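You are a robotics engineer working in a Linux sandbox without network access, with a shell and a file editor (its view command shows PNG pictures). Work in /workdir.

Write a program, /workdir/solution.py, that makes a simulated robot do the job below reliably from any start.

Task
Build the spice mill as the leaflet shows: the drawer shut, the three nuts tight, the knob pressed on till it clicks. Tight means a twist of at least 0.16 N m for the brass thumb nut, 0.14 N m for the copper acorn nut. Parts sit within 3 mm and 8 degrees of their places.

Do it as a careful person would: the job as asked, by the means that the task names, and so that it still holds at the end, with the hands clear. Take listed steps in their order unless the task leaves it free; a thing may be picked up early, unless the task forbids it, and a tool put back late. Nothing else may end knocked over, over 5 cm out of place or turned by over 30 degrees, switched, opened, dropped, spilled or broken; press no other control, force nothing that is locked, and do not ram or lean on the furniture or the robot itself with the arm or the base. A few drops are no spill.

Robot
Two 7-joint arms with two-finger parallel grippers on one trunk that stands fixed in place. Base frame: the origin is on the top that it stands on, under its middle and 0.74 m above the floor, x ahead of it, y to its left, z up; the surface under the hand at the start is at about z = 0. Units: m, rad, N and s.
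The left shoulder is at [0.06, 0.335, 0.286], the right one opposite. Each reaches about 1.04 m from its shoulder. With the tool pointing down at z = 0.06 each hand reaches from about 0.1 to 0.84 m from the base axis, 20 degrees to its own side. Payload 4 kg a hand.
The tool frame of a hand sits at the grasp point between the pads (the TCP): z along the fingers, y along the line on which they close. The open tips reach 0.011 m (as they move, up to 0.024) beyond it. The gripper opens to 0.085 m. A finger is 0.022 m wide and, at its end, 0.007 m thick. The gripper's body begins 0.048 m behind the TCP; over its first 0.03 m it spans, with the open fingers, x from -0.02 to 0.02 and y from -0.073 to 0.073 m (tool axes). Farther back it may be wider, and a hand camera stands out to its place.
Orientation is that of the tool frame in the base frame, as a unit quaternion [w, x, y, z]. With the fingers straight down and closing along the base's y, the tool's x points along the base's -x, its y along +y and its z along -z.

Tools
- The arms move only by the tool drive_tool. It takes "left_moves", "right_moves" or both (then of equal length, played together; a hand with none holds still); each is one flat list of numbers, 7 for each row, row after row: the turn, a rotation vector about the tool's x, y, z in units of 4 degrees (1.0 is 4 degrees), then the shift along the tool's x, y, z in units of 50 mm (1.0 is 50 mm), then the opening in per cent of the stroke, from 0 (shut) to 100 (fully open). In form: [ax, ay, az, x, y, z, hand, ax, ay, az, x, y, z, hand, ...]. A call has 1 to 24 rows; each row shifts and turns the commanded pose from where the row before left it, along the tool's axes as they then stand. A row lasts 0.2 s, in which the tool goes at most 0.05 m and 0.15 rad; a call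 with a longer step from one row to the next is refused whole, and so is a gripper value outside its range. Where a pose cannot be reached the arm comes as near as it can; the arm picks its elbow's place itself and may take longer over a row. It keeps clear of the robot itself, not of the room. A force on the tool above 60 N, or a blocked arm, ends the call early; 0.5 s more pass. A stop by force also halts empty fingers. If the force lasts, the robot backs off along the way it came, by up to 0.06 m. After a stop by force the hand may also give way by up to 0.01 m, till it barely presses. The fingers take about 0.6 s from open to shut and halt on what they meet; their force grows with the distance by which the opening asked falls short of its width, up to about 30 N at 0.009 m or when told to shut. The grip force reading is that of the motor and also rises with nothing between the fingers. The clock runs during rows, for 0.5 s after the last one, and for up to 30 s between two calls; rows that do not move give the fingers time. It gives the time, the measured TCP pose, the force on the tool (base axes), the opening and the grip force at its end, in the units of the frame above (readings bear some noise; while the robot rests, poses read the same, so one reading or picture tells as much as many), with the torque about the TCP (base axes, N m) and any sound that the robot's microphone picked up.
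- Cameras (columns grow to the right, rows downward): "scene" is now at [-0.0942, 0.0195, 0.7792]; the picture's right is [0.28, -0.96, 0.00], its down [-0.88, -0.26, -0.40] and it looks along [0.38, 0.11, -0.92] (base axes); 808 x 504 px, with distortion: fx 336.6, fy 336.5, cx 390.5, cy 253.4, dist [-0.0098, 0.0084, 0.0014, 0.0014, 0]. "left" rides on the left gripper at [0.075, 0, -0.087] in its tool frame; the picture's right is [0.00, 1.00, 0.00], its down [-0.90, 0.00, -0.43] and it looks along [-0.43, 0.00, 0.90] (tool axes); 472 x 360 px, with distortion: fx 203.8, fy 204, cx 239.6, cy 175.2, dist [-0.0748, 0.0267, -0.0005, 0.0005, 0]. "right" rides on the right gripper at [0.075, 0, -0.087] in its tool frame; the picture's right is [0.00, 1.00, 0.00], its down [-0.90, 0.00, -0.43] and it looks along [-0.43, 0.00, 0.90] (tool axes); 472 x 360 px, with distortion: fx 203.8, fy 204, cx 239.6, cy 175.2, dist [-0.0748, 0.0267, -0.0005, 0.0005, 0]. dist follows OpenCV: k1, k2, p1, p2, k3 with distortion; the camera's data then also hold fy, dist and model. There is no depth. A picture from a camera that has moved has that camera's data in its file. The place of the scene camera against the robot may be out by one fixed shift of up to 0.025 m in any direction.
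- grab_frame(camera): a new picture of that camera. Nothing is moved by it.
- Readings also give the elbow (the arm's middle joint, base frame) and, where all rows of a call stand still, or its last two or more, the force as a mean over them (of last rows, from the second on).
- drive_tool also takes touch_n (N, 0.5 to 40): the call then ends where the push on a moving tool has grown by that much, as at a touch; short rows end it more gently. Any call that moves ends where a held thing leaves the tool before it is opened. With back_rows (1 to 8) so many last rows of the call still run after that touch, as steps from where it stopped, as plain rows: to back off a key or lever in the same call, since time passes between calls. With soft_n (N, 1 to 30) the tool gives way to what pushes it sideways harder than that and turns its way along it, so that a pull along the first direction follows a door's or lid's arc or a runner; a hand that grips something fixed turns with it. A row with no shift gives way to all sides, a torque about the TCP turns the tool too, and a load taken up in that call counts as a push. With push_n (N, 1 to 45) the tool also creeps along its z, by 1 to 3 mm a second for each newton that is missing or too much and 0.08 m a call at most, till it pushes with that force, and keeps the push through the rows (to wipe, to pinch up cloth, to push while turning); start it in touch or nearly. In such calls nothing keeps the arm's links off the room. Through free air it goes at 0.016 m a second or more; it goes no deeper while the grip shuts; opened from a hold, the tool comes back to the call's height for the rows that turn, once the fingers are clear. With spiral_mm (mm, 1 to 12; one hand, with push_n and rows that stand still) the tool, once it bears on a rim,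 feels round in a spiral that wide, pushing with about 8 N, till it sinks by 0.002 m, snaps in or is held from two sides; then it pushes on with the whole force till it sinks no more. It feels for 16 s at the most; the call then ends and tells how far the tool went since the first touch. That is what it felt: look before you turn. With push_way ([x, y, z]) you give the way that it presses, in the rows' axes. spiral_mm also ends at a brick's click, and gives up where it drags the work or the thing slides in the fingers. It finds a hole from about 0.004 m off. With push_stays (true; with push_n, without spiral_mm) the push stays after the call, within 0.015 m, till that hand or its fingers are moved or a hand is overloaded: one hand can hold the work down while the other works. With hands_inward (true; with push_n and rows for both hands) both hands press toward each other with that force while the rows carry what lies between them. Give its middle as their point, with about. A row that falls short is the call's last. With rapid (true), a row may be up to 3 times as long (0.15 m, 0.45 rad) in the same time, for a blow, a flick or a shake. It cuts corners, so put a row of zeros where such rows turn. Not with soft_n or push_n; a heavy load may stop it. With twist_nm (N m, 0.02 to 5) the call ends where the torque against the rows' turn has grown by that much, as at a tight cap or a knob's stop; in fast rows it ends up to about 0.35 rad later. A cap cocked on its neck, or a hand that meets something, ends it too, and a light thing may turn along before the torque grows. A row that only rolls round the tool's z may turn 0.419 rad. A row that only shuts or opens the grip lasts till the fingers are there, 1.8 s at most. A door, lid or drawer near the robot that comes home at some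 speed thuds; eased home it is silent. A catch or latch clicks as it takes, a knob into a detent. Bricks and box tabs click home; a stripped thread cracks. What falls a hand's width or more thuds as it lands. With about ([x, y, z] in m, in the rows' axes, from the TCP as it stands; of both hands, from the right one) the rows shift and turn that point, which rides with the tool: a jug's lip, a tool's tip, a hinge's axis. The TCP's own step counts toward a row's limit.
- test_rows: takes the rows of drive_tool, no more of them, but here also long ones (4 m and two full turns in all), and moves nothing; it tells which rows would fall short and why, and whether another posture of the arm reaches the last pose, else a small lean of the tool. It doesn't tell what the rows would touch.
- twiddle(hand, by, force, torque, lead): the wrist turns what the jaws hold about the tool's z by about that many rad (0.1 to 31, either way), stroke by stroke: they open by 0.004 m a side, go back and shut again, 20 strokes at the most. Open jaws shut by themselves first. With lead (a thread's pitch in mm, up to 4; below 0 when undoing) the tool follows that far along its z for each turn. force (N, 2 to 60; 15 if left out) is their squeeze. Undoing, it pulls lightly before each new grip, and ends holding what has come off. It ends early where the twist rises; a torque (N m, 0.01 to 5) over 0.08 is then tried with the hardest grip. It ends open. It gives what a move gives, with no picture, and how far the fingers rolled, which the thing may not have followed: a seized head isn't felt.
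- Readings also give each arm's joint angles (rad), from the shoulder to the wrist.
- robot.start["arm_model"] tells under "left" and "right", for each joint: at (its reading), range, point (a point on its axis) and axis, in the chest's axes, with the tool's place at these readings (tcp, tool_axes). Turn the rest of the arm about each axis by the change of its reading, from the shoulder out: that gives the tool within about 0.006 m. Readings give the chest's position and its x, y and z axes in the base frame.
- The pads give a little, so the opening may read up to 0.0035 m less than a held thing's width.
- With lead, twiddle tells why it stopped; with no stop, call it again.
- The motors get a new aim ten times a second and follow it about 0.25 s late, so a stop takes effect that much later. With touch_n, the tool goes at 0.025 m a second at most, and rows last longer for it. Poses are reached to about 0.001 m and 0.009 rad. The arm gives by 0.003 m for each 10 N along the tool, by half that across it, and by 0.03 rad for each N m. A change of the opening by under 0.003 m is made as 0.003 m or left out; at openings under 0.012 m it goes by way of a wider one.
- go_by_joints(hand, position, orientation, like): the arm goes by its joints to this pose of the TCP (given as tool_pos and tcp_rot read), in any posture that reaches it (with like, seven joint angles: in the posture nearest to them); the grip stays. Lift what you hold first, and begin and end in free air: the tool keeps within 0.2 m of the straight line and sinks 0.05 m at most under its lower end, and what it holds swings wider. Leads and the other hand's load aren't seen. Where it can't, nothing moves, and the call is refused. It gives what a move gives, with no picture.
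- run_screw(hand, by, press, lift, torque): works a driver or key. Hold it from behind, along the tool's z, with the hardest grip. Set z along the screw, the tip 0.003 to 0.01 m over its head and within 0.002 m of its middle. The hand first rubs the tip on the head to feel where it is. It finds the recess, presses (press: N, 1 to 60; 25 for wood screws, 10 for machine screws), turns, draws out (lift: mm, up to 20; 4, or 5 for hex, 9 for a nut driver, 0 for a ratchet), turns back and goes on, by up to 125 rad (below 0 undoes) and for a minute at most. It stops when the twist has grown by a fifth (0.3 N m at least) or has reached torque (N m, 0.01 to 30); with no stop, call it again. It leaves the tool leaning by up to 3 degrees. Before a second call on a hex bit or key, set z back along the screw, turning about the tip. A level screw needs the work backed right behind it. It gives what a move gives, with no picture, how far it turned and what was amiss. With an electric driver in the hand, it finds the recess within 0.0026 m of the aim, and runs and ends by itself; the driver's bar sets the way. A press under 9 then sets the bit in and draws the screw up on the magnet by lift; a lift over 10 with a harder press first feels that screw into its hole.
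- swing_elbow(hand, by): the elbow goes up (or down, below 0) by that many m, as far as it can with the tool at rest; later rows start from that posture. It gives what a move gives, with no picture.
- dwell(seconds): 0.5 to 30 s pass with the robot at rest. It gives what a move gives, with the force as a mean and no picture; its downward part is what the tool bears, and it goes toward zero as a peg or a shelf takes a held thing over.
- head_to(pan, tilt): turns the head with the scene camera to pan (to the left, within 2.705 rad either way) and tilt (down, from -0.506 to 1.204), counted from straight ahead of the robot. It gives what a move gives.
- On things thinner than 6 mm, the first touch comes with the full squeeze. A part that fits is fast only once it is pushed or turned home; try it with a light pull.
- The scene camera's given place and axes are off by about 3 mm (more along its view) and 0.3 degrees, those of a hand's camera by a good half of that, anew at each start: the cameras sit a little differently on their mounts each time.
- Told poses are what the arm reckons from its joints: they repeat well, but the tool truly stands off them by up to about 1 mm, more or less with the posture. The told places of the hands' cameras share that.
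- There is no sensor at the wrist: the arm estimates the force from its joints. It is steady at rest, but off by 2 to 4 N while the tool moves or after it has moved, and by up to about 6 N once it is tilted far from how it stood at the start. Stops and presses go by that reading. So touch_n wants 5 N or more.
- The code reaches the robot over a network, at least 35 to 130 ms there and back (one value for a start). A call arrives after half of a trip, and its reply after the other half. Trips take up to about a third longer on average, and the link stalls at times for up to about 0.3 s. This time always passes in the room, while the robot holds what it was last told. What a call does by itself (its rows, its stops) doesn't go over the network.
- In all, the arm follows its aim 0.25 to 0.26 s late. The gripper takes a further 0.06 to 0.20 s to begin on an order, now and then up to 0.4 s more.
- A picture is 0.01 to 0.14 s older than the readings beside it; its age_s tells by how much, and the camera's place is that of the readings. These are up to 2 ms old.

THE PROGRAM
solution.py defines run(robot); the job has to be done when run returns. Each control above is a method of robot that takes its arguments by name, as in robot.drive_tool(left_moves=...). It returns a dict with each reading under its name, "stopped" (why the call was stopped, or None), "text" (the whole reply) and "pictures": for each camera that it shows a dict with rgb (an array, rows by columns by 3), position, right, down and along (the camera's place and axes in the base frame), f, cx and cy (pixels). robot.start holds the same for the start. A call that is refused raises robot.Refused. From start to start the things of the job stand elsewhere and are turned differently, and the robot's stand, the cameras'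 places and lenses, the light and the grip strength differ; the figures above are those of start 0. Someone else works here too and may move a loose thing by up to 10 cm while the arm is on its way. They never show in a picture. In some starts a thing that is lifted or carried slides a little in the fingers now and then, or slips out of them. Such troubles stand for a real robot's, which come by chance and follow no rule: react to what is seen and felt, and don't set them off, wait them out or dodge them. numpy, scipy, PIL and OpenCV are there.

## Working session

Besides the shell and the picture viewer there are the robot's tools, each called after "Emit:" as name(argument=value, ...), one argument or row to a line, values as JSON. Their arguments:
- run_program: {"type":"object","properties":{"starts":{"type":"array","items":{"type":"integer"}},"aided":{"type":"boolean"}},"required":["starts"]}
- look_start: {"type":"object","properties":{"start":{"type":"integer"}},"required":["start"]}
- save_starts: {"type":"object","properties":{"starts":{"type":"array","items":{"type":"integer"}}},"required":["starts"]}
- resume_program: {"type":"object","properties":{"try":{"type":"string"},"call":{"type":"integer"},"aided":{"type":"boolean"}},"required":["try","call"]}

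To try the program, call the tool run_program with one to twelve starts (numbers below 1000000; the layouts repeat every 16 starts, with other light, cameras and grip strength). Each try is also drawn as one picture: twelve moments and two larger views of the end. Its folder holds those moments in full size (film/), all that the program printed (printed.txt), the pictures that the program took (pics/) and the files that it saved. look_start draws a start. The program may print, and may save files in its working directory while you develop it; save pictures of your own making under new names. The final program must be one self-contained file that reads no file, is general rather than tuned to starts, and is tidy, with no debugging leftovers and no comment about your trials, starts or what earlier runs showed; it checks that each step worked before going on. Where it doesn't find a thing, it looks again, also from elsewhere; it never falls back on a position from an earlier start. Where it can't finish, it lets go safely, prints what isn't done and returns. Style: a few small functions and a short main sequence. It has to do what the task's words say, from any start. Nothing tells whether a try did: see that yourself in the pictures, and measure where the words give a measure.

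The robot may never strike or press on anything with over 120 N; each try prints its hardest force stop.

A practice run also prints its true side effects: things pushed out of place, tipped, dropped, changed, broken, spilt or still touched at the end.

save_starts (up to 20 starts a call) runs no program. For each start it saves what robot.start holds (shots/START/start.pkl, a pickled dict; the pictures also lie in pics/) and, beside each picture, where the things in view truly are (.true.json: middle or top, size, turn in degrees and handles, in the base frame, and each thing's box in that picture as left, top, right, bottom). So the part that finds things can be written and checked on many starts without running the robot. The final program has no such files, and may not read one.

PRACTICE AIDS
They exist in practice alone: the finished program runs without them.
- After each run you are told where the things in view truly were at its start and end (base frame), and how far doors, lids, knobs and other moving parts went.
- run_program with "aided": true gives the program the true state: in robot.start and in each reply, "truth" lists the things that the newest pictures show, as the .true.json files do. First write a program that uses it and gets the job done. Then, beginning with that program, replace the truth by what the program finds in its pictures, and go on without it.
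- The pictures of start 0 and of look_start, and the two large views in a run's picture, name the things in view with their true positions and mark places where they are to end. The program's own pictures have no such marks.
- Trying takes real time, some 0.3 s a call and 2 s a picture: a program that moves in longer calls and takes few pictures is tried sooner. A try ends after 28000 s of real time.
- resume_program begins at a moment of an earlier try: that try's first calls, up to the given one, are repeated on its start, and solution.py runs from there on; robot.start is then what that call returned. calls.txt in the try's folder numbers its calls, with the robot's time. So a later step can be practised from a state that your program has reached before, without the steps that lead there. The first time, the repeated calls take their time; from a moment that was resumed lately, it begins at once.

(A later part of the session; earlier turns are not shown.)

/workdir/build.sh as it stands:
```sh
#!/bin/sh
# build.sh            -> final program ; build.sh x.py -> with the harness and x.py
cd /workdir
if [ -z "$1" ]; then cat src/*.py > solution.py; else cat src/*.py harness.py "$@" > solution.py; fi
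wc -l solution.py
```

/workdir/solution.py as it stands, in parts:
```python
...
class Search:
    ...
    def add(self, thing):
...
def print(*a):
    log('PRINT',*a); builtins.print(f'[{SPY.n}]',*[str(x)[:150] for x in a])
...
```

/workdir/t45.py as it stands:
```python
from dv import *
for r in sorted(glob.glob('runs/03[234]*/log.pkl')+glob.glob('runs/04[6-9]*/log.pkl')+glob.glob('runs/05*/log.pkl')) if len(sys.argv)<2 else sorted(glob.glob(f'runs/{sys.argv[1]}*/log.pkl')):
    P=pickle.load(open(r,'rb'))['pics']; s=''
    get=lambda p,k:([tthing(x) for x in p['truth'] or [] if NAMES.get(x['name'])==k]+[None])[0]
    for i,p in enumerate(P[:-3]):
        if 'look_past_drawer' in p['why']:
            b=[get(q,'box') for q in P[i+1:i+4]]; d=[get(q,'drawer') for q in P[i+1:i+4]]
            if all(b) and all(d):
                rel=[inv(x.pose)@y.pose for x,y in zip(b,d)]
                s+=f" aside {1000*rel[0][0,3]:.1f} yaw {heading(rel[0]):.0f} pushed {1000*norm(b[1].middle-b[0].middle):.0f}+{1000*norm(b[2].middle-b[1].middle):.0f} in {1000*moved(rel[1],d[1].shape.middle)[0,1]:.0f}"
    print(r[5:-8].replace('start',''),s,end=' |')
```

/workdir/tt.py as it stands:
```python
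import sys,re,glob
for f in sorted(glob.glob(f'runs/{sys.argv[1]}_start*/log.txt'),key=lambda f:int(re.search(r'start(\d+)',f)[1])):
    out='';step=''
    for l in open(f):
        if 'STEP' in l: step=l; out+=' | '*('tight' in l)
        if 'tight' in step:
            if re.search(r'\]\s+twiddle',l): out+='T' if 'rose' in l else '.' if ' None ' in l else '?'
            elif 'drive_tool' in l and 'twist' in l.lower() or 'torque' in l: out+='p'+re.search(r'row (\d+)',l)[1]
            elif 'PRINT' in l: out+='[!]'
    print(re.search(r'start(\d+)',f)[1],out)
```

```bash
cd /workdir; cp -r src src_c10; grep -l "blocked\|passed its\|leant" runs/050*/log.txt; grep -c WALL runs/050*/log.txt | tr '\n' ' '; grep -h WALL runs/050*/log.txt | awk '{print $7}' | sort -n | head -3; python t45.py 050 2>&1 | tail -14; python tt.py 050 | cut -c1-200 | head -40; grep -h "heard" runs/050*/log.txt | sed 's/^[^]]*] *//' | sed 's/[0-9.]*//g' | sort | uniq -c
```

```text
runs/050_start100/log.txt:0 runs/050_start101/log.txt:0 runs/050_start102/log.txt:0 runs/050_start103/log.txt:0 runs/050_start104/log.txt:0 runs/050_start105/log.txt:0 runs/050_start106/log.txt:0 runs/050_start107/log.txt:0 runs/050_start96/log.txt:0 runs/050_start97/log.txt:0 runs/050_start98/log.txt:0 runs/050_start99/log.txt:0 050_100  aside -1.4 yaw 0 pushed 4+1 in -74 |050_101  aside 1.3 yaw 1 pushed 6+4 in -78 |050_102  aside 1.9 yaw 1 pushed 3+3 in -74 |050_103  aside 1.0 yaw 1 pushed 1+1 in -72 |050_104  aside -0.5 yaw -1 pushed 2+2 in -71 |050_105  aside 1.3 yaw 0 pushed 1+1 in -69 |050_106  aside -0.6 yaw -0 pushed 1+1 in -71 |050_107  aside -0.3 yaw -0 pushed 1+0 in -71 |050_96  aside 1.3 yaw -0 pushed 3+1 in -71 |050_97  aside 2.0 yaw 1 pushed 4+1 in -73 |050_98  aside 0.8 yaw -0 pushed 0+1 in -69 |050_99  aside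 2.0 yaw 0 pushed 2+1 in -71 |96  | ..........Tp2p6 | ..........Tp2p2 | ..........Tp3p3
97  | ..........Tp2p6 | ..........Tp2p3 | ...........p6p3
98  | ...........p3p2 | ..........Tp3p3 | ...........p5p3
99  | ............p2p2 | ..........Tp2p3 | ...........p3p3
100  | ..........Tp2p2 | ...........Tp2p2 | ..........Tp3p3
101  | ..........Tp2p2 | ..........Tp2p3 | ..........Tp2p4
102  | ..........Tp2p4 | ..........Tp2p2 | ..........p4Tp5p6
103  | ...........p2p3 | ..........Tp2p2 | ...........p3.p2p3
104  | ..........Tp2p2 | ..........Tp2p2 | ..........Tp3p4
105  | ..........Tp2p2 | ..........Tp2p2 | ...........p2p3
106  | ..........Tp3p2 | ...........p5p2 | .........?p7p5
107  | ..........Tp2p3 | ............Tp3p2 | ..........Tp2p4
     12 heard: snap
      2 heard: thud
```

```bash
cd /workdir && cat src/c_sight.py src/d_find.py
```

```text
# ---------------------------------------------------------------- sight

class View:
    """A picture with its camera, and a field that tells how strong edges are and how they run."""

    def __init__(self, picture):
        self.pose = np.eye(4)
        self.pose[:3] = np.array([picture[key] for key in ('right', 'down', 'along', 'position')]).T
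        self.focal, self.centre = picture['f'] + 1j * picture['fy'], picture['cx'] + 1j * picture['cy']
        self.lens = picture['dist'][:4]
        self.free = np.pad(np.ones(np.subtract(picture['rgb'].shape[:2], 6), np.uint8), 3)
        light = np.log(cv2.GaussianBlur(np.float32(picture['rgb']), (0, 0), 0.6) + 25)
        self.colour = light @ np.float32([[1 / 3, 1, 0], [1 / 3, -1, 1], [1 / 3, 0, -1]])
        slope = (cv2.Scharr(self.colour, -1, 1, 0) + 1j * cv2.Scharr(self.colour, -1, 0, 1)) / 32
        field = (slope ** 2).sum(2)
        strength = np.sqrt(abs(field))
        field /= (cv2.dilate(strength, np.ones((3, 3))) + 2 * np.median(strength) + 0.004) ** 2
        self.field = np.dstack([field.real, field.imag])

    def pixels(self, points):
        """Where the points show, as column + i row."""
        x, y, z = np.moveaxis((points - place(self.pose)) @ self.pose[:3, :3], -1, 0)
        ray = (x + 1j * y) / np.maximum(z, 1e-3)
        k1, k2, p1, p2 = self.lens
        square = np.minimum(abs(ray) ** 2, 4)
        ray = ray * (1 + k1 * square + k2 * square ** 2) + 2 * square * (p2 + 1j * p1) + ray ** 2 * (p2 - 1j * p1)
        return self.centre + ray.real * self.focal.real + 1j * ray.imag * self.focal.imag

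    def clear_of(self, faces):
        """The part of the picture that none of these faces covers."""
        clear, pixels = np.ones_like(self.free), self.pixels(faces).round()
        for face in np.int32(np.dstack([pixels.real, pixels.imag])):
            cv2.fillConvexPoly(clear, face, 0)
        return clear


def sample(image, pixels):
    pixels = np.atleast_2d(pixels)
    return cv2.remap(image, np.float32(pixels.real), np.float32(pixels.imag), cv2.INTER_LINEAR)


@dataclass(eq=False)
class Thing:
    kind: str
    pose: np.ndarray

    @property
    def shape(self):
        return SHAPES[self.kind]

    @property
    def middle(self):
        return moved(self.pose, self.shape.middle)[0]

    @property
    def tipped(self):
        return tilt(self.pose) > 25 and self.kind != 'spindle'

    @property
    def points(self):
        return moved(self.pose, self.shape.points)

    @property
    def triangles(self):
        return moved(self.pose, self.shape.triangles)

    def shown(self, views, others):
        """How many pixels of its edges the views should show."""
        return sum(expected_edges(self, view, others)[2].sum() for view in views)


def expected_edges(thing, view, others):
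    """The thing's edges that the view should show: points, directions in the picture, weights."""
    eye = place(view.pose)
    point, stretch, weight = thing.shape.outline(moved(inv(thing.pose), eye)[0])
    point, end = moved(thing.pose, point), moved(thing.pose, point + stretch)
    keep = sample(view.free, view.pixels(point) + np.c_[[0, 2, -2, 2j, -2j]]).all(0)
    sight = unit(thing.middle - eye)
    for other in others:
        if other is not thing and norm(np.cross(other.middle - eye, sight)) < thing.shape.radius + other.shape.radius:
            keep &= ~hidden(point, eye, other.triangles)
    run = view.pixels(end[keep]) - view.pixels(point[keep]) + 1e-9
    return point[keep], run / abs(run), weight[keep] * abs(run)


def matcher(things, views, others, frame):
    """A function that rates small motions of the things (in the frame) by how well the edges then meet."""
    probes = frame @ motion(1e-4 * np.eye(6)) @ inv(frame)
    terms = []
    for view in views:
        point, run, weight = map(np.concatenate, zip(*[expected_edges(thing, view, others) for thing in things]))
        if len(point):
            pixels = view.pixels(point)
            rates = (view.pixels(moved(probes, point)) - pixels) / 1e-4
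            terms.append((view, np.complex64(pixels), np.complex64(rates), np.complex64(-weight * run.conj() ** 2)))
    length = sum(abs(wanted).sum() for *_, wanted in terms) + 15

    def rate(steps):
        return sum(((sample(view.field, pixels + np.complex64(steps) @ rates).view(np.complex64)[..., 0] @ wanted).real
                    for view, pixels, rates, wanted in terms), np.zeros(len(steps))) / length
    return rate


def align(things, views, leeway, others=(), frame=None, tries=1500):
    """The motion, within about the leeway, that best lays the things on the pictures; and its rating."""
    frame = shift(*things[0].middle) if frame is None else frame
    rate, chance = matcher(things, views, others, frame), np.random.default_rng(0)
    best, count = np.zeros((1, 6)), tries
    for spread in (0.6, 0.3, 0.2, 0.12, 0.07, 0.04, 0.02):
        steps = np.r_[best, chance.choice(best, count) + chance.normal(0, spread, (count, 6)) * np.sign(leeway)]
        rating = rate(steps * leeway) - 0.01 * (steps ** 2).sum(1)
        best, count = steps[np.argsort(-rating)[:12]], min(tries // 4, 250)
    return frame @ motion(best[0] * leeway) @ inv(frame), rating.max()


def fit(thing, views, leeway, **options):
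    """Lays one thing on the pictures and returns the rating."""
    change, rating = align([thing], views, np.array(leeway), **options)
    thing.pose = change @ thing.pose
    return rating


def camera_mount(picture):
    """Where a hand's camera sits in the tool's frame, told by how the open fingers show in it."""
    view, hand = View(picture), Thing('open hand', SAME)
    view.pose = shift(0.075, 0, -0.087) @ turn('y', -25.5) @ turn('z', 90)
    for leeway, tries in (((4, 4, 7, 0, 0, 0), 12000), ((1, 1, 1, 5, 5, 5), 1500), ((0.5, 0.5, 0.5, 4, 4, 4), 1500)):
        fit(hand, [view], np.array(leeway) / 1000, tries=tries)
    return inv(hand.pose) @ view.pose


# ---------------------------------------------------------------- finding things

HUES = GREY, RED, YELLOW = (0, 0), (0.17, 0.07), (0.13, 0.26)
# Large things first: the hue against the table's, the tilts at which the thing comes to rest, and those tried only if it is missing.
Look = namedtuple('Look', 'hue tilts rare_tilts')
LOOKS = {
    'box': Look(RED, [0], []),
    'board': Look(YELLOW, [0], []),
    'drawer': Look(RED, [0], []),
    'hopper': Look(YELLOW, [0, 77, 180], [35]),
    'bridge': Look(YELLOW, [0], [90]),
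    'ring': Look(GREY, [0, 80, 180], [35]),
    'spindle': Look(GREY, [97, 85, 60, 35], []),
    'crank': Look(GREY, [0], [90, 270]),
    'knob': Look(GREY, [0, 73, 147], [110, 180]),
    'pillar': Look(RED, [0, 90], [45]),
    'acorn nut': Look(RED, [0, 90, 106], [45, 150]),
    'thumb nut': Look(YELLOW, [0, 62, 90, 180], [135]),
}
ON_RAILS = shift(-0.012, [-0.05, -0.035, -0.02], 0.018)


def resting(kind, degrees, step):
    """The poses of such a thing that lies at this tilt with its middle over the origin, all round in steps."""
    shape = SHAPES[kind]
    pose = turn('x', degrees) @ shift(*-shape.middle)
    pose[2, 3] -= moved(pose, shape.points)[:, 2].min()
    return all_round(360 if shape.round and degrees in (0, 180) else step) @ pose


def dark_hole(nut, views):
    """How much darker than its rim the nut's hole is, in the close views that should show it."""
    darkness = []
    for view in views:
        eye = moved(inv(nut.pose), place(view.pose))[0]
        if norm(eye) < 0.25 and unit(eye)[2] < -0.25:
            hole, rim = (sample(view.colour[..., 0], view.pixels(place(nut.pose @ all_round(20) @ mm(r)))) for r in (1.5, 5.5))
            darkness.append(np.median(rim) - np.percentile(hole, 25))
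    return np.clip(np.mean(darkness or 0) - 0.1, 0, 0.6)


def rate(thing, views, others, tries, leaning=False):
    """Lays a thing on the pictures and returns the rating. It counts less if it has tipped over or leans on something."""
    rocking = 0.2 * (thing.kind == 'spindle') + 0.03 * (10 < tilt(thing.pose) < 170)
    leeways = [(0.008, 0.008, 0.0005 + 0.025 * rocking, rocking, rocking, 0.12)]
    if leaning:
        leeways = np.outer((1, 1, 0.5), np.repeat([0.004, min(0.25, 0.006 / thing.shape.radius)], 3))
    ratings = [fit(thing, views, leeway, others=others, tries=tries) for leeway in leeways]
    if thing.shape.round:
        thing.pose = rolled_level(thing.pose)
    if thing.kind == 'thumb nut':  # its outline hardly tells which way up it is
        ratings[-1] *= 1 + dark_hole(thing, views)
    return ratings[-1] - 0.03 * thing.tipped - 0.03 * leaning


def best_fits(guesses, views, others):
    """The few guesses that fit best, the very best also end for end; and their ratings."""
    found = sorted(guesses, key=lambda thing: rate(thing, views, others, 400))[-7:]
    found += [Thing(best.kind, best.pose @ shift(*2 * np.median(best.shape.points, 0)[:2]) @ turn('z', 180)) for best in found[-1:]]
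    return found, np.array([rate(thing, views, others, 3000) for thing in found])


def paper_score(view, poses):
    """For a leaflet at each of the poses, how even its paper is, and how much darker its drawings and its surroundings."""
    light = cv2.GaussianBlur(view.colour[..., 0], (0, 0), 1.5)
    paper, ink, around = (sample(light, view.pixels(moved(poses, np.float32(points)))) for points in (PAPER, INK, AROUND))
    white = np.percentile(paper, 65, 1, keepdims=True)
    even = np.exp(-((paper - white) / 0.12) ** 2).mean(1)
    return even * np.clip((white - ink) / 0.25, 0, 1).mean(1) * np.clip((white - around) / 0.15, 0, 1).mean(1)


def find_leaflet(view):
    """The leaflet, which faces the robot, or None."""
    poses = np.float32(combos(shift(*np.mgrid[0.1:0.9:0.015, -0.7:0.7:0.015]), all_round(4)))
    poses = poses[(place(poses) * poses[:, :3, 1]).sum(1) > 0.05]
    scores = np.concatenate([paper_score(view, some) for some in np.array_split(poses, 20)])
    found = [Thing('leaflet', pose) for pose in poses[np.argsort(scores)[-40:]]]
    for far in (0.02, 0.006):
        ratings = [fit(leaflet, [view], (far, far, far / 3, 0, 0, 4 * far)) * paper_score(view, leaflet.pose)[0] for leaflet in found]
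    return found[np.argmax(ratings)] if max(ratings) > 0.13 else None


def likeness(view, hue):
    """For each pixel, how much it stands out from the table in that hue."""
    colour = view.colour - np.median(view.colour[view.free > 0], 0)
    relief = cv2.morphologyEx(colour[..., 0], cv2.MORPH_GRADIENT, np.ones((3, 3)))
    relief = cv2.morphologyEx(np.maximum(relief - np.median(relief), 0), cv2.MORPH_CLOSE, np.ones((7, 7)))
    depth = norm(colour[..., 1:], axis=2)
    tint = colour[..., 1:] / np.maximum(depth / 0.28, 1)[..., None]
    contrast = np.minimum((relief / 0.12) ** 2 + (depth / 0.1) ** 2, 1)
    return np.float32(view.free * contrast * np.exp(-((tint - hue) ** 2).sum(2) / 0.12 ** 2))


class Search:
    """Finds things in a set of views, one after the other; what is found is then left out of the pictures."""
    STEP, LAYER, LAYERS = 0.004, 0.012, 8
    SEEN, ODD = 3, 4  # the channels that follow those of the hues

    def __init__(self, views, known, area):
        self.views, self.known, self.area = views, [], area
        self.ground = moved(area, np.stack(np.mgrid[-0.68:0.68:self.STEP, -0.68:0.28:self.STEP, 0:1], -1)[:, :, 0])
        layers = np.concatenate([self.ground + (0, 0, (i + 0.5) * self.LAYER) for i in range(self.LAYERS)])
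        self.pixels = [np.complex64(view.pixels(layers)) for view in views]
        hues = [np.dstack([likeness(view, hue) for hue in HUES]) for view in views]
        self.images = [np.dstack([image, view.free, image.max(2)]) for view, image in zip(views, hues)]
        for thing in sorted(known, key=lambda thing: -thing.shape.radius):
            self.add(thing)

    def add(self, thing):
        self.known.append(thing)
        channels = [HUES.index(LOOKS[thing.kind].hue), self.SEEN, self.ODD] if thing.kind in LOOKS else slice(None)
        for view, image in zip(self.views, self.images):
            clear = view.clear_of(thing.triangles)
            image[..., channels] *= cv2.erode(clear, np.ones((5, 5)))[..., None]
            wood = cv2.erode(view.free & ~clear, np.ones((5, 5))) > 0
            if thing.kind in ('box', 'board') and wood.any():
                colour = view.colour[wood] - np.median(view.colour[wood], 0)
                image[wood, self.ODD] = np.minimum(((colour / (0.5, 0.1, 0.1)) ** 2).sum(1), 1)

    def volume(self, channel):
        """How much each spot over the table shows in one channel, in the views that see it."""
        total = 0
        for view, image, pixels in zip(self.views, self.images, self.pixels):
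            seen = view.free if channel == self.ODD else image[..., self.SEEN]
            total += sample(np.dstack([image[..., channel], np.maximum(image[..., channel], seen)]), pixels)
        return (total[..., 0] / (total[..., 1] + 0.7)).reshape(self.LAYERS, *self.ground.shape[:2])

    def guesses(self, kind, channel, tilts):
        """Poses of such a thing at rest, and how well each fills a blot in the channel."""
        shape, volume, top = SHAPES[kind], self.volume(channel), np.maximum(Heights(self.known).top[cells(self.ground)], 0)
        spots = np.flatnonzero(np.pad(volume[:5].max(0)[28:-28, 28:-28] > 0.25, 28))
        blur = np.ptp(shape.points[:, 1]) / self.STEP / 1.5
        volume = np.ravel([layer - 0.8 * cv2.GaussianBlur(layer, (0, 0), blur) for layer in volume])
        probes, scores, poses = np.random.default_rng(0).choice(shape.points, 60), [], []
        for degrees in tilts:
            for pose in resting(kind, degrees, 10):
                x, y, z = np.float32(moved(pose, probes)).T
                under = spots[:, None] + np.int32(np.round(x / self.STEP) * top.shape[1] + np.round(y / self.STEP))
                lift = np.maximum((top.ravel()[under] - z).max(1), 0)
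                layer = np.minimum(np.int32((z + lift[:, None]) / self.LAYER), self.LAYERS - 1)
                score = volume[layer * top.size + under].mean(1) * (lift < 0.08)
                best = np.argsort(-score)[:300]
                scores.extend(score[best])
                poses.extend(shift(*self.ground.reshape(-1, 3)[spots[best], :2].T, lift[best]) @ turn('z', heading(self.area)) @ pose)
        return np.reshape(poses, (-1, 4, 4)), np.array(scores)

    def candidates(self, kind, channel, tilts):
        """The best guesses, with fewer of those that lie close together."""
        (poses, scores), shape = self.guesses(kind, channel, tilts), SHAPES[kind]
        ends = moved(poses, shape.ends)
        for _ in range(16 + 12 * len(tilts)):
            if scores.max(initial=0) > 0.08:
                yield Thing(kind, poses[scores.argmax()])
                apart = norm(ends - ends[scores.argmax()], axis=2).max(1)
                scores *= np.select([apart < 0.008 + 0.1 * shape.radius, apart < 0.02 + 2 * shape.radius], [0, 0.95], 1)
        yield from (Thing(kind, pose) for thing in self.known if (kind, thing.kind) == ('bridge', 'board') for pose in thing.pose @ ON_RAILS)

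    def in_sight(self, thing):
        """A thing counts less if little of it would show."""
        return np.sqrt(thing.shown(self.views, self.known) / (thing.shown(self.views, []) + 150))

    def find(self, kind):
        """The thing of that kind whose edges fit best, or None."""
        found, ratings = best_fits(self.candidates(kind, HUES.index(LOOKS[kind].hue), LOOKS[kind].tilts), self.views, self.known)
        ratings *= [self.in_sight(thing) for thing in found]
        if max(ratings, default=0) > 0.14:
            self.add(found[np.argmax(ratings)])
            return self.known[-1]

    def suspects(self, kind):
        """A few places where a missing thing may lie: blots of its own or any hue that the other things don't explain."""
        hue, tilts, rare_tilts = LOOKS[kind]
        found = [thing for channel in (HUES.index(hue), self.ODD) for thing in self.candidates(kind, channel, tilts + rare_tilts)]
        ratings = [rate(thing, self.views, self.known, 500, leaning=True) * np.sqrt(self.in_sight(thing)) for thing in found]
        found = [found[i] for i in np.argsort(ratings)[::-1]]
        return [thing for i, thing in enumerate(found) if all(norm(thing.middle - other.middle) > 0.03 for other in found[:i])][:5]
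```

```bash
cd /workdir && ./build.sh && python - <<'E'
import ast,re,collections
s=open('solution.py').read(); t=ast.parse(s)
words=collections.Counter(re.findall(r'[A-Za-z_]\w*',s))
names=set()
for n in ast.walk(t):
    if isinstance(n,(ast.FunctionDef,ast.ClassDef)): names.add(n.name)
    if isinstance(n,ast.Name) and isinstance(n.ctx,ast.Store): names.add(n.id)
    if isinstance(n,ast.Attribute) and isinstance(n.ctx,ast.Store): names.add(n.attr)
    if isinstance(n,(ast.Import,ast.ImportFrom)): names|={a.asname or a.name for a in n.names}
    if isinstance(n,ast.arg): names.add(n.arg)
print('once:',[n for n in names if words[n]<2])
for f in ast.walk(t):
    if isinstance(f,ast.FunctionDef):
        st={n.id for n in ast.walk(f) if isinstance(n,ast.Name) and isinstance(n.ctx,ast.Store)}|{a.arg for a in f.args.args}
        ld={n.id for n in ast.walk(f) if isinstance(n,ast.Name) and isinstance(n.ctx,ast.Load)}
        if st-ld-{'_','self'}: print(f.name,st-ld)
print(max(map(len,s.split('\n'))),sum(len(l)>140 for l in s.split('\n')),sum(len(l)>120 for l in s.split('\n')))
print(sorted(((f.end_lineno-f.lineno+1,f.name) for f in ast.walk(t) if isinstance(f,ast.FunctionDef)),reverse=True)[:8])
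E
grep -n "#" solution.py | grep -v -- "-----"
```

```text
1675 solution.py
once: []
160 6 71
[(27, 'pick'), (24, 'survey'), (21, 'tighten'), (21, 'put_on_crank'), (21, 'choose_site'), (20, 'fit_part'), (19, 'attempt'), (18, 'turn_crank')]
371:# Large things first: the hue against the table's, the tilts at which the thing comes to rest, and those tried only if it is missing.
418:    if thing.kind == 'thumb nut':  # its outline hardly tells which way up it is
464:    SEEN, ODD = 3, 4  # the channels that follow those of the hues
576:# Where a part may be gripped, how wide it is there, and how far the fingertips go past that spot; the best place first.
599:        if kind == 'box':  # one finger goes into its hole, which the shape lacks
664:        self.aim, self.misses = SAME, []  # where it last went, and where this step has gone wrong before
849:        self.handled = None  # the part that a hand last went for
850:        self.reserved = []  # room that is kept free on the table
851:        self.offered = []  # where a part that has been set on the mill, but not yet seen there, should be
979:        if views:  # seen from all sides, a tipped pose is as good a guess as any
1141:        hand.grip = inv(hand.pose) @ shift(*-0.0005 * frame[:3, 0]) @ thing.pose  # blur makes a near thing seem smaller, so farther
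1238:    if hand.load.kind == 'ring':  # it has little play, and over the spindle's top it is still far from its hole
1371:        out, *way = box.pose @ [DRAWER_OUT, *DRAWER_WAY, DRAWER_HALF] @ inv(hand.grip)  # down on the sill, then in along it with a wiggle
```

Emit:
run_program(
  starts=[108,109,110,111,112,113,114,115,116,117,118,119],
)

```text
start 108: the program ran to its end; ended at 2027 s after 1009 calls; force stops 0; side effects: none; picture: runs/051_start108/film.png
truly, at the start (base frame, m): wooden mill box middle [0.419, 0.24, 0.064], turned -1.0 degrees; small wooden drawer middle [0.186, 0.292, 0.02], turned -102.0 degrees; steel burr spindle middle [0.436, 0.129, 0.01], turned -24.0 degrees; iron burr ring middle [0.412, 0.43, 0.011], turned 156.0 degrees; brass hopper middle [0.551, 0.521, 0.019], turned 165.0 degrees; brass bridge bar middle [0.359, -0.071, 0.022], turned -60.0 degrees; copper pillar middle [0.362, 0.331, 0.02], turned -140.0 degrees; copper pillar middle [0.219, 0.509, 0.02], turned -62.0 degrees; steel crank middle [0.249, -0.004, 0.012], turned 116.0 degrees; brass thumb nut middle [0.379, -0.305, 0.008], turned 81.0 degrees; brass thumb nut middle [0.368, 0.107, 0.008], turned 51.0 degrees; copper acorn nut middle [0.213, -0.146, 0.012], turned 21.0 degrees; black crank knob middle [0.317, -0.227, 0.016], turned -63.0 degrees; wooden parts board middle [0.407, -0.057, 0.011], turned -60.0 degrees; leaflet middle [0.66, 0.093, 0.133], turned -91.0 degrees
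truly, at the end (base frame, m): wooden mill box middle [0.359, 0.121, 0.064], turned -135.0 degrees; small wooden drawer middle [0.347, 0.134, 0.028], turned -135.0 degrees; steel burr spindle middle [0.359, 0.12, 0.102], turned -140.0 degrees; iron burr ring middle [0.36, 0.121, 0.071], turned 156.0 degrees; brass hopper middle [0.361, 0.122, 0.094], turned -176.0 degrees; brass bridge bar middle [0.36, 0.12, 0.117], turned 46.0 degrees; copper pillar middle [0.325, 0.085, 0.092], turned -91.0 degrees; copper pillar middle [0.395, 0.156, 0.092], turned -64.0 degrees; steel crank middle [0.334, 0.094, 0.153], turned -134.0 degrees; brass thumb nut middle [0.395, 0.156, 0.128], turned 167.0 degrees; brass thumb nut middle [0.325, 0.085, 0.128], turned 97.0 degrees; copper acorn nut middle [0.358, 0.119, 0.164], turned 112.0 degrees; black crank knob middle [0.308, 0.068, 0.166], turned -75.0 degrees
hopper on: the hopper is no longer where it was

start 109: the program ran to its end; ended at 2265 s after 1078 calls; force stops 0; side effects: none; picture: runs/051_start109/film.png
truly, at the start (base frame, m): wooden mill box middle [0.447, 0.107, 0.064], turned -90.0 degrees; small wooden drawer middle [0.289, 0.063, 0.02], turned -124.0 degrees; steel burr spindle middle [0.299, -0.251, 0.013], turned 138.0 degrees; iron burr ring middle [0.326, 0.212, 0.011], turned 83.0 degrees; brass hopper middle [0.446, 0.251, 0.019], turned 24.0 degrees; brass bridge bar middle [0.343, -0.166, 0.022], turned -86.0 degrees; copper pillar middle [0.321, -0.026, 0.02], turned -156.0 degrees; copper pillar middle [0.167, 0.102, 0.02], turned 84.0 degrees; steel crank middle [0.563, -0.242, 0.012], turned 13.0 degrees; brass thumb nut middle [0.499, -0.185, 0.008], turned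 -96.0 degrees; brass thumb nut middle [0.127, 0.036, 0.008], turned -5.0 degrees; copper acorn nut middle [0.181, -0.148, 0.012], turned -49.0 degrees; black crank knob middle [0.2, -0.207, 0.016], turned 120.0 degrees; wooden parts board middle [0.392, -0.176, 0.011], turned -87.0 degrees; leaflet middle [0.632, 0.013, 0.133], turned -87.0 degrees
truly, at the end (base frame, m): wooden mill box middle [0.421, 0.059, 0.064], turned -120.0 degrees; small wooden drawer middle [0.406, 0.067, 0.028], turned -120.0 degrees; steel burr spindle middle [0.421, 0.058, 0.102], turned -35.0 degrees; iron burr ring middle [0.421, 0.058, 0.071], turned 2.0 degrees; brass hopper middle [0.42, 0.058, 0.094], turned -7.0 degrees; brass bridge bar middle [0.421, 0.058, 0.117], turned -120.0 degrees; copper pillar middle [0.397, 0.016, 0.092], turned -168.0 degrees; copper pillar middle [0.446, 0.102, 0.092], turned -18.0 degrees; steel crank middle [0.403, 0.026, 0.153], turned -119.0 degrees; brass thumb nut middle [0.397, 0.015, 0.128], turned -30.0 degrees; brass thumb nut middle [0.446, 0.102, 0.128], turned 99.0 degrees; copper acorn nut middle [0.42, 0.057, 0.164], turned 73.0 degrees; black crank knob middle [0.385, -0.006, 0.166], turned 151.0 degrees
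first pillar on: the pillar slipped out of the fingers
bridge on: the bridge slipped out of the fingers

start 110: the program ran to its end; ended at 2529 s after 1242 calls; force stops 0; side effects: none; picture: runs/051_start110/film.png
truly, at the start (base frame, m): wooden mill box middle [0.298, -0.014, 0.064], turned -104.0 degrees; small wooden drawer middle [0.144, -0.06, 0.02], turned -116.0 degrees; steel burr spindle middle [0.374, -0.014, 0.049], turned -171.0 degrees; iron burr ring middle [0.358, 0.344, 0.011], turned 30.0 degrees; brass hopper middle [0.14, 0.125, 0.019], turned -82.0 degrees; brass bridge bar middle [0.178, -0.264, 0.022], turned -100.0 degrees; copper pillar middle [0.373, 0.144, 0.02], turned 150.0 degrees; copper pillar middle [0.32, -0.135, 0.02], turned 106.0 degrees; steel crank middle [0.239, -0.143, 0.012], turned -75.0 degrees; brass thumb nut middle [0.406, -0.352, 0.008], turned -137.0 degrees; brass thumb nut middle [0.281, 0.092, 0.008], turned -153.0 degrees; copper acorn nut middle [0.309, -0.408, 0.012], turned 167.0 degrees; black crank knob middle [0.503, -0.324, 0.016], turned -18.0 degrees; leaflet middle [0.605, -0.08, 0.133], turned -101.0 degrees; wooden parts board middle [0.223, -0.285, 0.011], turned -100.0 degrees
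truly, at the end (base frame, m): wooden mill box middle [0.4, -0.022, 0.064], turned -107.0 degrees; small wooden drawer middle [0.383, -0.017, 0.028], turned -107.0 degrees; steel burr spindle middle [0.4, -0.022, 0.102], turned 158.0 degrees; iron burr ring middle [0.4, -0.021, 0.071], turned 91.0 degrees; brass hopper middle [0.401, -0.021, 0.094], turned -115.0 degrees; brass bridge bar middle [0.401, -0.022, 0.117], turned 72.0 degrees; copper pillar middle [0.385, -0.069, 0.092], turned 165.0 degrees; copper pillar middle [0.415, 0.026, 0.092], turned 73.0 degrees; steel crank middle [0.39, -0.058, 0.154], turned -106.0 degrees; brass thumb nut middle [0.415, 0.026, 0.128], turned -42.0 degrees; brass thumb nut middle [0.385, -0.07, 0.128], turned -77.0 degrees; copper acorn nut middle [0.4, -0.024, 0.164], turned 18.0 degrees; black crank knob middle [0.38, -0.093, 0.167], turned 114.0 degrees
burr ring in: the ring slipped out of the fingers
first pillar on: the pillar slipped out of the fingers
first thumb nut on: the thumb nut is no longer where it was

start 111: the program ran to its end; ended at 3054 s after 1597 calls; force stops 0; side effects: none; picture: runs/051_start111/film.png
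truly, at the start (base frame, m): wooden mill box middle [0.618, -0.014, 0.064], turned -174.0 degrees; small wooden drawer middle [0.725, 0.139, 0.02], turned -87.0 degrees; steel burr spindle middle [0.197, -0.087, 0.01], turned 47.0 degrees; iron burr ring middle [0.691, 0.271, 0.011], turned 65.0 degrees; brass hopper middle [0.836, 0.198, 0.019], turned -69.0 degrees; brass bridge bar middle [0.315, -0.003, 0.022], turned -168.0 degrees; copper pillar middle [0.719, -0.001, 0.02], turned 89.0 degrees; copper pillar middle [0.514, -0.103, 0.02], turned -135.0 degrees; steel crank middle [0.415, 0.098, 0.012], turned 99.0 degrees; brass thumb nut middle [0.466, -0.084, 0.008], turned -41.0 degrees; brass thumb nut middle [0.619, 0.111, 0.008], turned 106.0 degrees; copper acorn nut middle [0.474, 0.045, 0.012], turned -144.0 degrees; black crank knob middle [0.329, -0.227, 0.016], turned -102.0 degrees; leaflet middle [0.596, -0.28, 0.133], turned -173.0 degrees; wooden parts board middle [0.313, -0.052, 0.011], turned -168.0 degrees
truly, at the end (base frame, m): wooden mill box middle [0.321, 0.117, 0.064], turned -165.0 degrees; small wooden drawer middle [0.317, 0.134, 0.028], turned -165.0 degrees; iron burr ring middle [0.321, 0.117, 0.071], turned -16.0 degrees; brass hopper middle [0.321, 0.116, 0.094], turned -48.0 degrees; brass bridge bar middle [0.321, 0.116, 0.117], turned -165.0 degrees; copper pillar middle [0.274, 0.104, 0.092], turned -38.0 degrees; steel crank middle [0.284, 0.108, 0.153], turned -168.0 degrees; brass thumb nut middle [0.37, 0.13, 0.128], turned 43.0 degrees; copper acorn nut middle [0.319, 0.116, 0.164], turned -35.0 degrees; black crank knob middle [0.249, 0.101, 0.166], turned 30.0 degrees
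drawer in and shut: the drawer slipped out of the fingers
drawer in and shut: the drawer did not go in
drawer in and shut: the drawer slipped out of the fingers
second pillar on: the pillar slipped out of the fingers

start 112: the program ran to its end; ended at 1847 s after 910 calls; force stops 0; side effects: none; picture: runs/051_start112/film.png
truly, at the start (base frame, m): wooden mill box middle [0.382, 0.169, 0.064], turned 175.0 degrees; small wooden drawer middle [0.221, 0.357, 0.02], turned 176.0 degrees; steel burr spindle middle [0.068, -0.123, 0.01], turned 100.0 degrees; iron burr ring middle [0.35, 0.447, 0.011], turned -83.0 degrees; brass hopper middle [0.245, 0.482, 0.019], turned 17.0 degrees; brass bridge bar middle [0.295, 0.012, 0.022], turned -101.0 degrees; copper pillar middle [0.183, 0.258, 0.02], turned -112.0 degrees; copper pillar middle [0.402, 0.309, 0.02], turned -139.0 degrees; steel crank middle [0.218, -0.18, 0.012], turned -147.0 degrees; brass thumb nut middle [0.072, 0.231, 0.008], turned 101.0 degrees; brass thumb nut middle [0.21, -0.035, 0.008], turned -53.0 degrees; copper acorn nut middle [0.265, 0.182, 0.012], turned 17.0 degrees; black crank knob middle [0.179, 0.202, 0.016], turned -153.0 degrees; wooden parts board middle [0.34, -0.01, 0.011], turned -101.0 degrees; leaflet middle [0.607, 0.212, 0.133], turned -89.0 degrees
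truly, at the end (base frame, m): wooden mill box middle [0.502, -0.077, 0.064], turned -30.0 degrees; small wooden drawer middle [0.493, -0.093, 0.028], turned -30.0 degrees; steel burr spindle middle [0.502, -0.077, 0.102], turned 55.0 degrees; iron burr ring middle [0.502, -0.077, 0.071], turned -99.0 degrees; brass hopper middle [0.503, -0.078, 0.094], turned -14.0 degrees; brass bridge bar middle [0.502, -0.076, 0.117], turned 150.0 degrees; copper pillar middle [0.458, -0.052, 0.092], turned 73.0 degrees; steel crank middle [0.534, -0.094, 0.154], turned -29.0 degrees; brass thumb nut middle [0.459, -0.052, 0.128], turned -143.0 degrees; brass thumb nut middle [0.545, -0.102, 0.128], turned -13.0 degrees; copper acorn nut middle [0.503, -0.077, 0.164], turned 13.0 degrees; black crank knob middle [0.565, -0.112, 0.167], turned -152.0 degrees

start 113: the program ran to its end; ended at 4390 s after 2176 calls; force stops 0; side effects: none; picture: runs/051_start113/film.png
truly, at the start (base frame, m): wooden mill box middle [0.439, -0.025, 0.064], turned 11.0 degrees; small wooden drawer middle [0.188, -0.008, 0.02], turned -169.0 degrees; steel burr spindle middle [0.251, -0.255, 0.018], turned -72.0 degrees; iron burr ring middle [0.204, 0.158, 0.011], turned -70.0 degrees; brass hopper middle [0.493, 0.146, 0.019], turned 122.0 degrees; brass bridge bar middle [0.405, -0.278, 0.022], turned -87.0 degrees; copper pillar middle [0.296, 0.017, 0.02], turned 94.0 degrees; copper pillar middle [0.336, -0.064, 0.02], turned -116.0 degrees; steel crank middle [0.523, -0.188, 0.012], turned 109.0 degrees; brass thumb nut middle [0.322, 0.118, 0.008], turned 54.0 degrees; brass thumb nut middle [0.234, -0.232, 0.008], turned 16.0 degrees; black crank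 knob middle [0.327, -0.158, 0.016], turned 106.0 degrees; leaflet middle [0.664, -0.086, 0.133], turned -88.0 degrees; wooden parts board middle [0.454, -0.289, 0.011], turned -87.0 degrees
truly, at the end (base frame, m): wooden mill box middle [0.463, -0.047, 0.064], turned -152.0 degrees; small wooden drawer middle [0.455, -0.031, 0.028], turned -153.0 degrees; steel burr spindle middle [0.463, -0.048, 0.102], turned -77.0 degrees; iron burr ring middle [0.463, -0.048, 0.071], turned -106.0 degrees; brass hopper middle [0.464, -0.048, 0.094], turned 87.0 degrees; brass bridge bar middle [0.464, -0.048, 0.117], turned -152.0 degrees; copper pillar middle [0.419, -0.072, 0.092], turned -137.0 degrees; steel crank middle [0.523, -0.188, 0.012], turned 109.0 degrees; brass thumb nut middle [0.419, -0.071, 0.134], turned 14.0 degrees; brass thumb nut middle [0.221, -0.151, 0.008], turned 28.0 degrees; black crank knob middle [0.327, -0.158, 0.016], turned 106.0 degrees
box stood ready: the spindle cannot be gripped where it lies
first thumb nut on: the thumb nut slipped out of the fingers
first thumb nut on: the thumb nut did not go on
first thumb nut on: the thumb nut did not go on
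first thumb nut on: the thumb nut did not go on
first thumb nut on: the thumb nut did not go on
first thumb nut on: the thumb nut did not go on
first thumb nut on: the thumb nut did not go on
Not done: first thumb nut on, first thumb nut tight, second thumb nut on, second thumb nut tight, crank on, acorn nut on, acorn nut tight, knob on, knob clicked home, crank along the box, drawer still shut

start 114: the program ran to its end; ended at 2001 s after 928 calls; force stops 0; side effects: none; picture: runs/051_start114/film.png
truly, at the start (base frame, m): wooden mill box middle [0.446, 0.103, 0.064], turned -94.0 degrees; small wooden drawer middle [0.386, 0.381, 0.02], turned 112.0 degrees; steel burr spindle middle [0.169, 0.135, 0.01], turned 23.0 degrees; iron burr ring middle [0.199, 0.265, 0.011], turned -99.0 degrees; brass hopper middle [0.219, 0.441, 0.019], turned -170.0 degrees; brass bridge bar middle [0.319, -0.087, 0.022], turned -95.0 degrees; copper pillar middle [0.232, 0.194, 0.02], turned 163.0 degrees; copper pillar middle [0.192, 0.136, 0.02], turned 149.0 degrees; steel crank middle [0.351, -0.24, 0.012], turned 55.0 degrees; brass thumb nut middle [0.274, -0.005, 0.008], turned -79.0 degrees; brass thumb nut middle [0.146, -0.164, 0.008], turned -64.0 degrees; copper acorn nut middle [0.188, -0.057, 0.012], turned -136.0 degrees; black crank knob middle [0.231, -0.233, 0.016], turned -148.0 degrees; wooden parts board middle [0.366, -0.104, 0.011], turned -95.0 degrees; leaflet middle [0.627, 0.101, 0.133], turned -95.0 degrees
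truly, at the end (base frame, m): wooden mill box middle [0.427, 0.077, 0.064], turned -105.0 degrees; small wooden drawer middle [0.41, 0.081, 0.028], turned -105.0 degrees; steel burr spindle middle [0.427, 0.076, 0.102], turned 69.0 degrees; iron burr ring middle [0.428, 0.077, 0.071], turned 25.0 degrees; brass hopper middle [0.428, 0.077, 0.094], turned 134.0 degrees; brass bridge bar middle [0.428, 0.077, 0.117], turned -105.0 degrees; copper pillar middle [0.414, 0.028, 0.092], turned -13.0 degrees; copper pillar middle [0.441, 0.125, 0.092], turned 150.0 degrees; steel crank middle [0.418, 0.041, 0.154], turned -105.0 degrees; brass thumb nut middle [0.441, 0.125, 0.128], turned 130.0 degrees; brass thumb nut middle [0.414, 0.028, 0.128], turned 40.0 degrees; copper acorn nut middle [0.427, 0.076, 0.164], turned -46.0 degrees; black crank knob middle [0.408, 0.006, 0.167], turned -116.0 degrees
first thumb nut on: the thumb nut is no longer where it was

start 115: the program ran to its end; ended at 1930 s after 937 calls; force stops 0; side effects: none; picture: runs/051_start115/film.png
truly, at the start (base frame, m): wooden mill box middle [0.433, 0.034, 0.064], turned -177.0 degrees; small wooden drawer middle [0.261, 0.149, 0.02], turned -154.0 degrees; steel burr spindle middle [0.198, -0.02, 0.01], turned 43.0 degrees; iron burr ring middle [0.226, 0.022, 0.011], turned 74.0 degrees; brass hopper middle [0.24, 0.328, 0.019], turned -145.0 degrees; brass bridge bar middle [0.4, -0.144, 0.022], turned -82.0 degrees; copper pillar middle [0.368, 0.323, 0.02], turned 118.0 degrees; copper pillar middle [0.452, 0.279, 0.02], turned -104.0 degrees; steel crank middle [0.414, 0.13, 0.012], turned -168.0 degrees; brass thumb nut middle [0.267, -0.33, 0.008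], turned -175.0 degrees; brass thumb nut middle [0.216, -0.231, 0.008], turned -13.0 degrees; copper acorn nut middle [0.463, -0.366, 0.012], turned -33.0 degrees; black crank knob middle [0.117, -0.25, 0.016], turned 83.0 degrees; wooden parts board middle [0.449, -0.149, 0.011], turned -82.0 degrees; leaflet middle [0.623, 0.029, 0.133], turned -79.0 degrees
truly, at the end (base frame, m): wooden mill box middle [0.293, 0.005, 0.064], turned 179.0 degrees; small wooden drawer middle [0.294, 0.022, 0.028], turned 179.0 degrees; iron burr ring middle [0.293, 0.004, 0.071], turned 72.0 degrees; brass hopper middle [0.294, 0.004, 0.094], turned -50.0 degrees; brass bridge bar middle [0.294, 0.004, 0.117], turned -1.0 degrees; copper pillar middle [0.244, 0.005, 0.092], turned 123.0 degrees; steel crank middle [0.257, 0.005, 0.154], turned 178.0 degrees; brass thumb nut middle [0.343, 0.003, 0.128], turned -87.0 degrees; copper acorn nut middle [0.292, 0.004, 0.164], turned 51.0 degrees; black crank knob middle [0.221, 0.007, 0.167], turned 4.0 degrees

start 116: the program ran to its end; ended at 1839 s after 865 calls; force stops 0; side effects: none; picture: runs/051_start116/film.png
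truly, at the start (base frame, m): wooden mill box middle [0.213, -0.017, 0.064], turned -168.0 degrees; small wooden drawer middle [0.371, 0.27, 0.02], turned -76.0 degrees; steel burr spindle middle [0.297, 0.019, 0.047], turned -127.0 degrees; iron burr ring middle [0.167, 0.311, 0.011], turned 100.0 degrees; brass hopper middle [0.394, 0.437, 0.019], turned -4.0 degrees; brass bridge bar middle [0.36, -0.202, 0.022], turned -92.0 degrees; copper pillar middle [0.474, 0.183, 0.02], turned -101.0 degrees; copper pillar middle [0.247, 0.117, 0.02], turned 68.0 degrees; steel crank middle [0.489, -0.01, 0.012], turned 41.0 degrees; brass thumb nut middle [0.263, -0.289, 0.008], turned 109.0 degrees; brass thumb nut middle [0.348, 0.139, 0.008], turned -51.0 degrees; copper acorn nut middle [0.384, 0.024, 0.012], turned -102.0 degrees; black crank knob middle [0.189, -0.21, 0.016], turned -10.0 degrees; wooden parts board middle [0.408, -0.216, 0.011], turned -92.0 degrees; leaflet middle [0.662, 0.064, 0.133], turned -97.0 degrees
truly, at the end (base frame, m): wooden mill box middle [0.318, 0.002, 0.064], turned 134.0 degrees; small wooden drawer middle [0.33, 0.014, 0.028], turned 134.0 degrees; steel burr spindle middle [0.317, 0.002, 0.102], turned 37.0 degrees; iron burr ring middle [0.318, 0.001, 0.071], turned 60.0 degrees; brass hopper middle [0.318, 0.002, 0.094], turned 33.0 degrees; brass bridge bar middle [0.317, 0.001, 0.117], turned -47.0 degrees; copper pillar middle [0.283, 0.037, 0.092], turned -123.0 degrees; copper pillar middle [0.352, -0.036, 0.092], turned -89.0 degrees; steel crank middle [0.292, 0.029, 0.153], turned 133.0 degrees; brass thumb nut middle [0.352, -0.035, 0.128], turned -166.0 degrees; brass thumb nut middle [0.283, 0.038, 0.128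], turned 33.0 degrees; copper acorn nut middle [0.316, 0.002, 0.164], turned 22.0 degrees; black crank knob middle [0.267, 0.055, 0.167], turned 13.0 degrees

start 117: the program ran to its end; ended at 1734 s after 838 calls; force stops 0; side effects: none; picture: runs/051_start117/film.png
truly, at the start (base frame, m): wooden mill box middle [0.413, 0.093, 0.064], turned -151.0 degrees; small wooden drawer middle [0.454, 0.39, 0.02], turned -103.0 degrees; steel burr spindle middle [0.459, -0.184, 0.01], turned -99.0 degrees; iron burr ring middle [0.524, 0.296, 0.011], turned 171.0 degrees; brass hopper middle [0.304, 0.268, 0.019], turned 123.0 degrees; brass bridge bar middle [0.35, -0.093, 0.022], turned -100.0 degrees; copper pillar middle [0.303, 0.154, 0.02], turned -127.0 degrees; copper pillar middle [0.202, 0.162, 0.02], turned -102.0 degrees; steel crank middle [0.264, -0.113, 0.012], turned 13.0 degrees; brass thumb nut middle [0.288, 0.083, 0.008], turned -122.0 degrees; brass thumb nut middle [0.169, 0.104, 0.008], turned -87.0 degrees; copper acorn nut middle [0.248, -0.267, 0.012], turned 148.0 degrees; black crank knob middle [0.573, -0.171, 0.016], turned -55.0 degrees; wooden parts board middle [0.395, -0.114, 0.011], turned -100.0 degrees; leaflet middle [0.654, 0.139, 0.133], turned -100.0 degrees
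truly, at the end (base frame, m): wooden mill box middle [0.414, 0.08, 0.064], turned 164.0 degrees; steel burr spindle middle [0.414, 0.079, 0.102], turned 160.0 degrees; iron burr ring middle [0.414, 0.08, 0.071], turned 58.0 degrees; brass hopper middle [0.414, 0.08, 0.094], turned 73.0 degrees; brass bridge bar middle [0.414, 0.079, 0.117], turned -16.0 degrees; copper pillar middle [0.366, 0.093, 0.092], turned -19.0 degrees; steel crank middle [0.379, 0.088, 0.154], turned 166.0 degrees; brass thumb nut middle [0.366, 0.094, 0.128], turned -49.0 degrees; brass thumb nut middle [0.462, 0.066, 0.128], turned -62.0 degrees; copper acorn nut middle [0.413, 0.079, 0.164], turned -135.0 degrees; black crank knob middle [0.344, 0.097, 0.167], turned -15.0 degrees

start 118: the program ran to its end; ended at 1912 s after 902 calls; force stops 0; side effects: none; picture: runs/051_start118/film.png
truly, at the start (base frame, m): wooden mill box middle [0.279, -0.032, 0.064], turned -66.0 degrees; small wooden drawer middle [0.325, 0.198, 0.02], turned 150.0 degrees; steel burr spindle middle [0.352, -0.124, 0.013], turned -175.0 degrees; iron burr ring middle [0.141, 0.144, 0.011], turned -145.0 degrees; brass hopper middle [0.435, 0.395, 0.019], turned 148.0 degrees; brass bridge bar middle [0.413, -0.098, 0.022], turned -78.0 degrees; copper pillar middle [0.305, 0.306, 0.02], turned -56.0 degrees; copper pillar middle [0.406, 0.053, 0.02], turned 98.0 degrees; steel crank middle [0.45, 0.125, 0.012], turned -112.0 degrees; brass thumb nut middle [0.661, -0.287, 0.008], turned 36.0 degrees; brass thumb nut middle [0.332, 0.104, 0.008], turned -165.0 degrees; copper acorn nut middle [0.471, -0.263, 0.012], turned 27.0 degrees; black crank knob middle [0.2, -0.259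, 0.016], turned 118.0 degrees; wooden parts board middle [0.463, -0.101, 0.011], turned -78.0 degrees; leaflet middle [0.615, 0.143, 0.133], turned -81.0 degrees
truly, at the end (base frame, m): wooden mill box middle [0.297, -0.072, 0.064], turned 14.0 degrees; small wooden drawer middle [0.301, -0.089, 0.028], turned 14.0 degrees; steel burr spindle middle [0.297, -0.071, 0.102], turned 98.0 degrees; iron burr ring middle [0.297, -0.071, 0.071], turned -175.0 degrees; brass hopper middle [0.297, -0.072, 0.094], turned 45.0 degrees; brass bridge bar middle [0.297, -0.071, 0.117], turned -166.0 degrees; copper pillar middle [0.345, -0.059, 0.092], turned -111.0 degrees; copper pillar middle [0.248, -0.083, 0.092], turned 150.0 degrees; steel crank middle [0.333, -0.063, 0.154], turned 13.0 degrees; brass thumb nut middle [0.248, -0.084, 0.128], turned 166.0 degrees; brass thumb nut middle [0.345, -0.059, 0.128], turned -128.0 degrees; copper acorn nut middle [0.298, -0.071, 0.164], turned 20.0 degrees; black crank knob middle [0.368, -0.055, 0.167], turned 145.0 degrees

start 119: the program ran to its end; ended at 2499 s after 1252 calls; force stops 0; side effects: none; picture: runs/051_start119/film.png
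truly, at the start (base frame, m): wooden mill box middle [0.298, 0.217, 0.064], turned -22.0 degrees; small wooden drawer middle [0.339, 0.361, 0.02], turned 79.0 degrees; steel burr spindle middle [0.4, 0.148, 0.01], turned -89.0 degrees; iron burr ring middle [0.527, 0.256, 0.011], turned -120.0 degrees; brass hopper middle [0.214, 0.548, 0.019], turned -96.0 degrees; brass bridge bar middle [0.385, -0.005, 0.022], turned -97.0 degrees; copper pillar middle [0.494, 0.194, 0.02], turned 51.0 degrees; copper pillar middle [0.53, 0.349, 0.02], turned 179.0 degrees; steel crank middle [0.292, 0.057, 0.012], turned -160.0 degrees; brass thumb nut middle [0.459, 0.253, 0.008], turned 124.0 degrees; brass thumb nut middle [0.221, -0.106, 0.008], turned 164.0 degrees; copper acorn nut middle [0.272, -0.112, 0.012], turned -85.0 degrees; black crank knob middle [0.423, -0.152, 0.016], turned 98.0 degrees; wooden parts board middle [0.432, -0.023, 0.011], turned -97.0 degrees; leaflet middle [0.672, 0.146, 0.133], turned -95.0 degrees
truly, at the end (base frame, m): wooden mill box middle [0.295, 0.132, 0.064], turned -18.0 degrees; small wooden drawer middle [0.29, 0.116, 0.028], turned -18.0 degrees; steel burr spindle middle [0.296, 0.133, 0.102], turned 64.0 degrees; iron burr ring middle [0.295, 0.133, 0.071], turned 119.0 degrees; brass hopper middle [0.295, 0.133, 0.094], turned 41.0 degrees; brass bridge bar middle [0.295, 0.133, 0.117], turned 163.0 degrees; copper pillar middle [0.248, 0.148, 0.092], turned 146.0 degrees; copper pillar middle [0.343, 0.118, 0.092], turned 136.0 degrees; steel crank middle [0.33, 0.121, 0.154], turned -19.0 degrees; brass thumb nut middle [0.248, 0.148, 0.128], turned -167.0 degrees; brass thumb nut middle [0.343, 0.118, 0.128], turned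 -131.0 degrees; copper acorn nut middle [0.297, 0.132, 0.164], turned 54.0 degrees; black crank knob middle [0.365, 0.109, 0.167], turned 25.0 degrees
box stood ready: the crank is no longer where it was
acorn nut on: the acorn nut slipped out of the fingers
```

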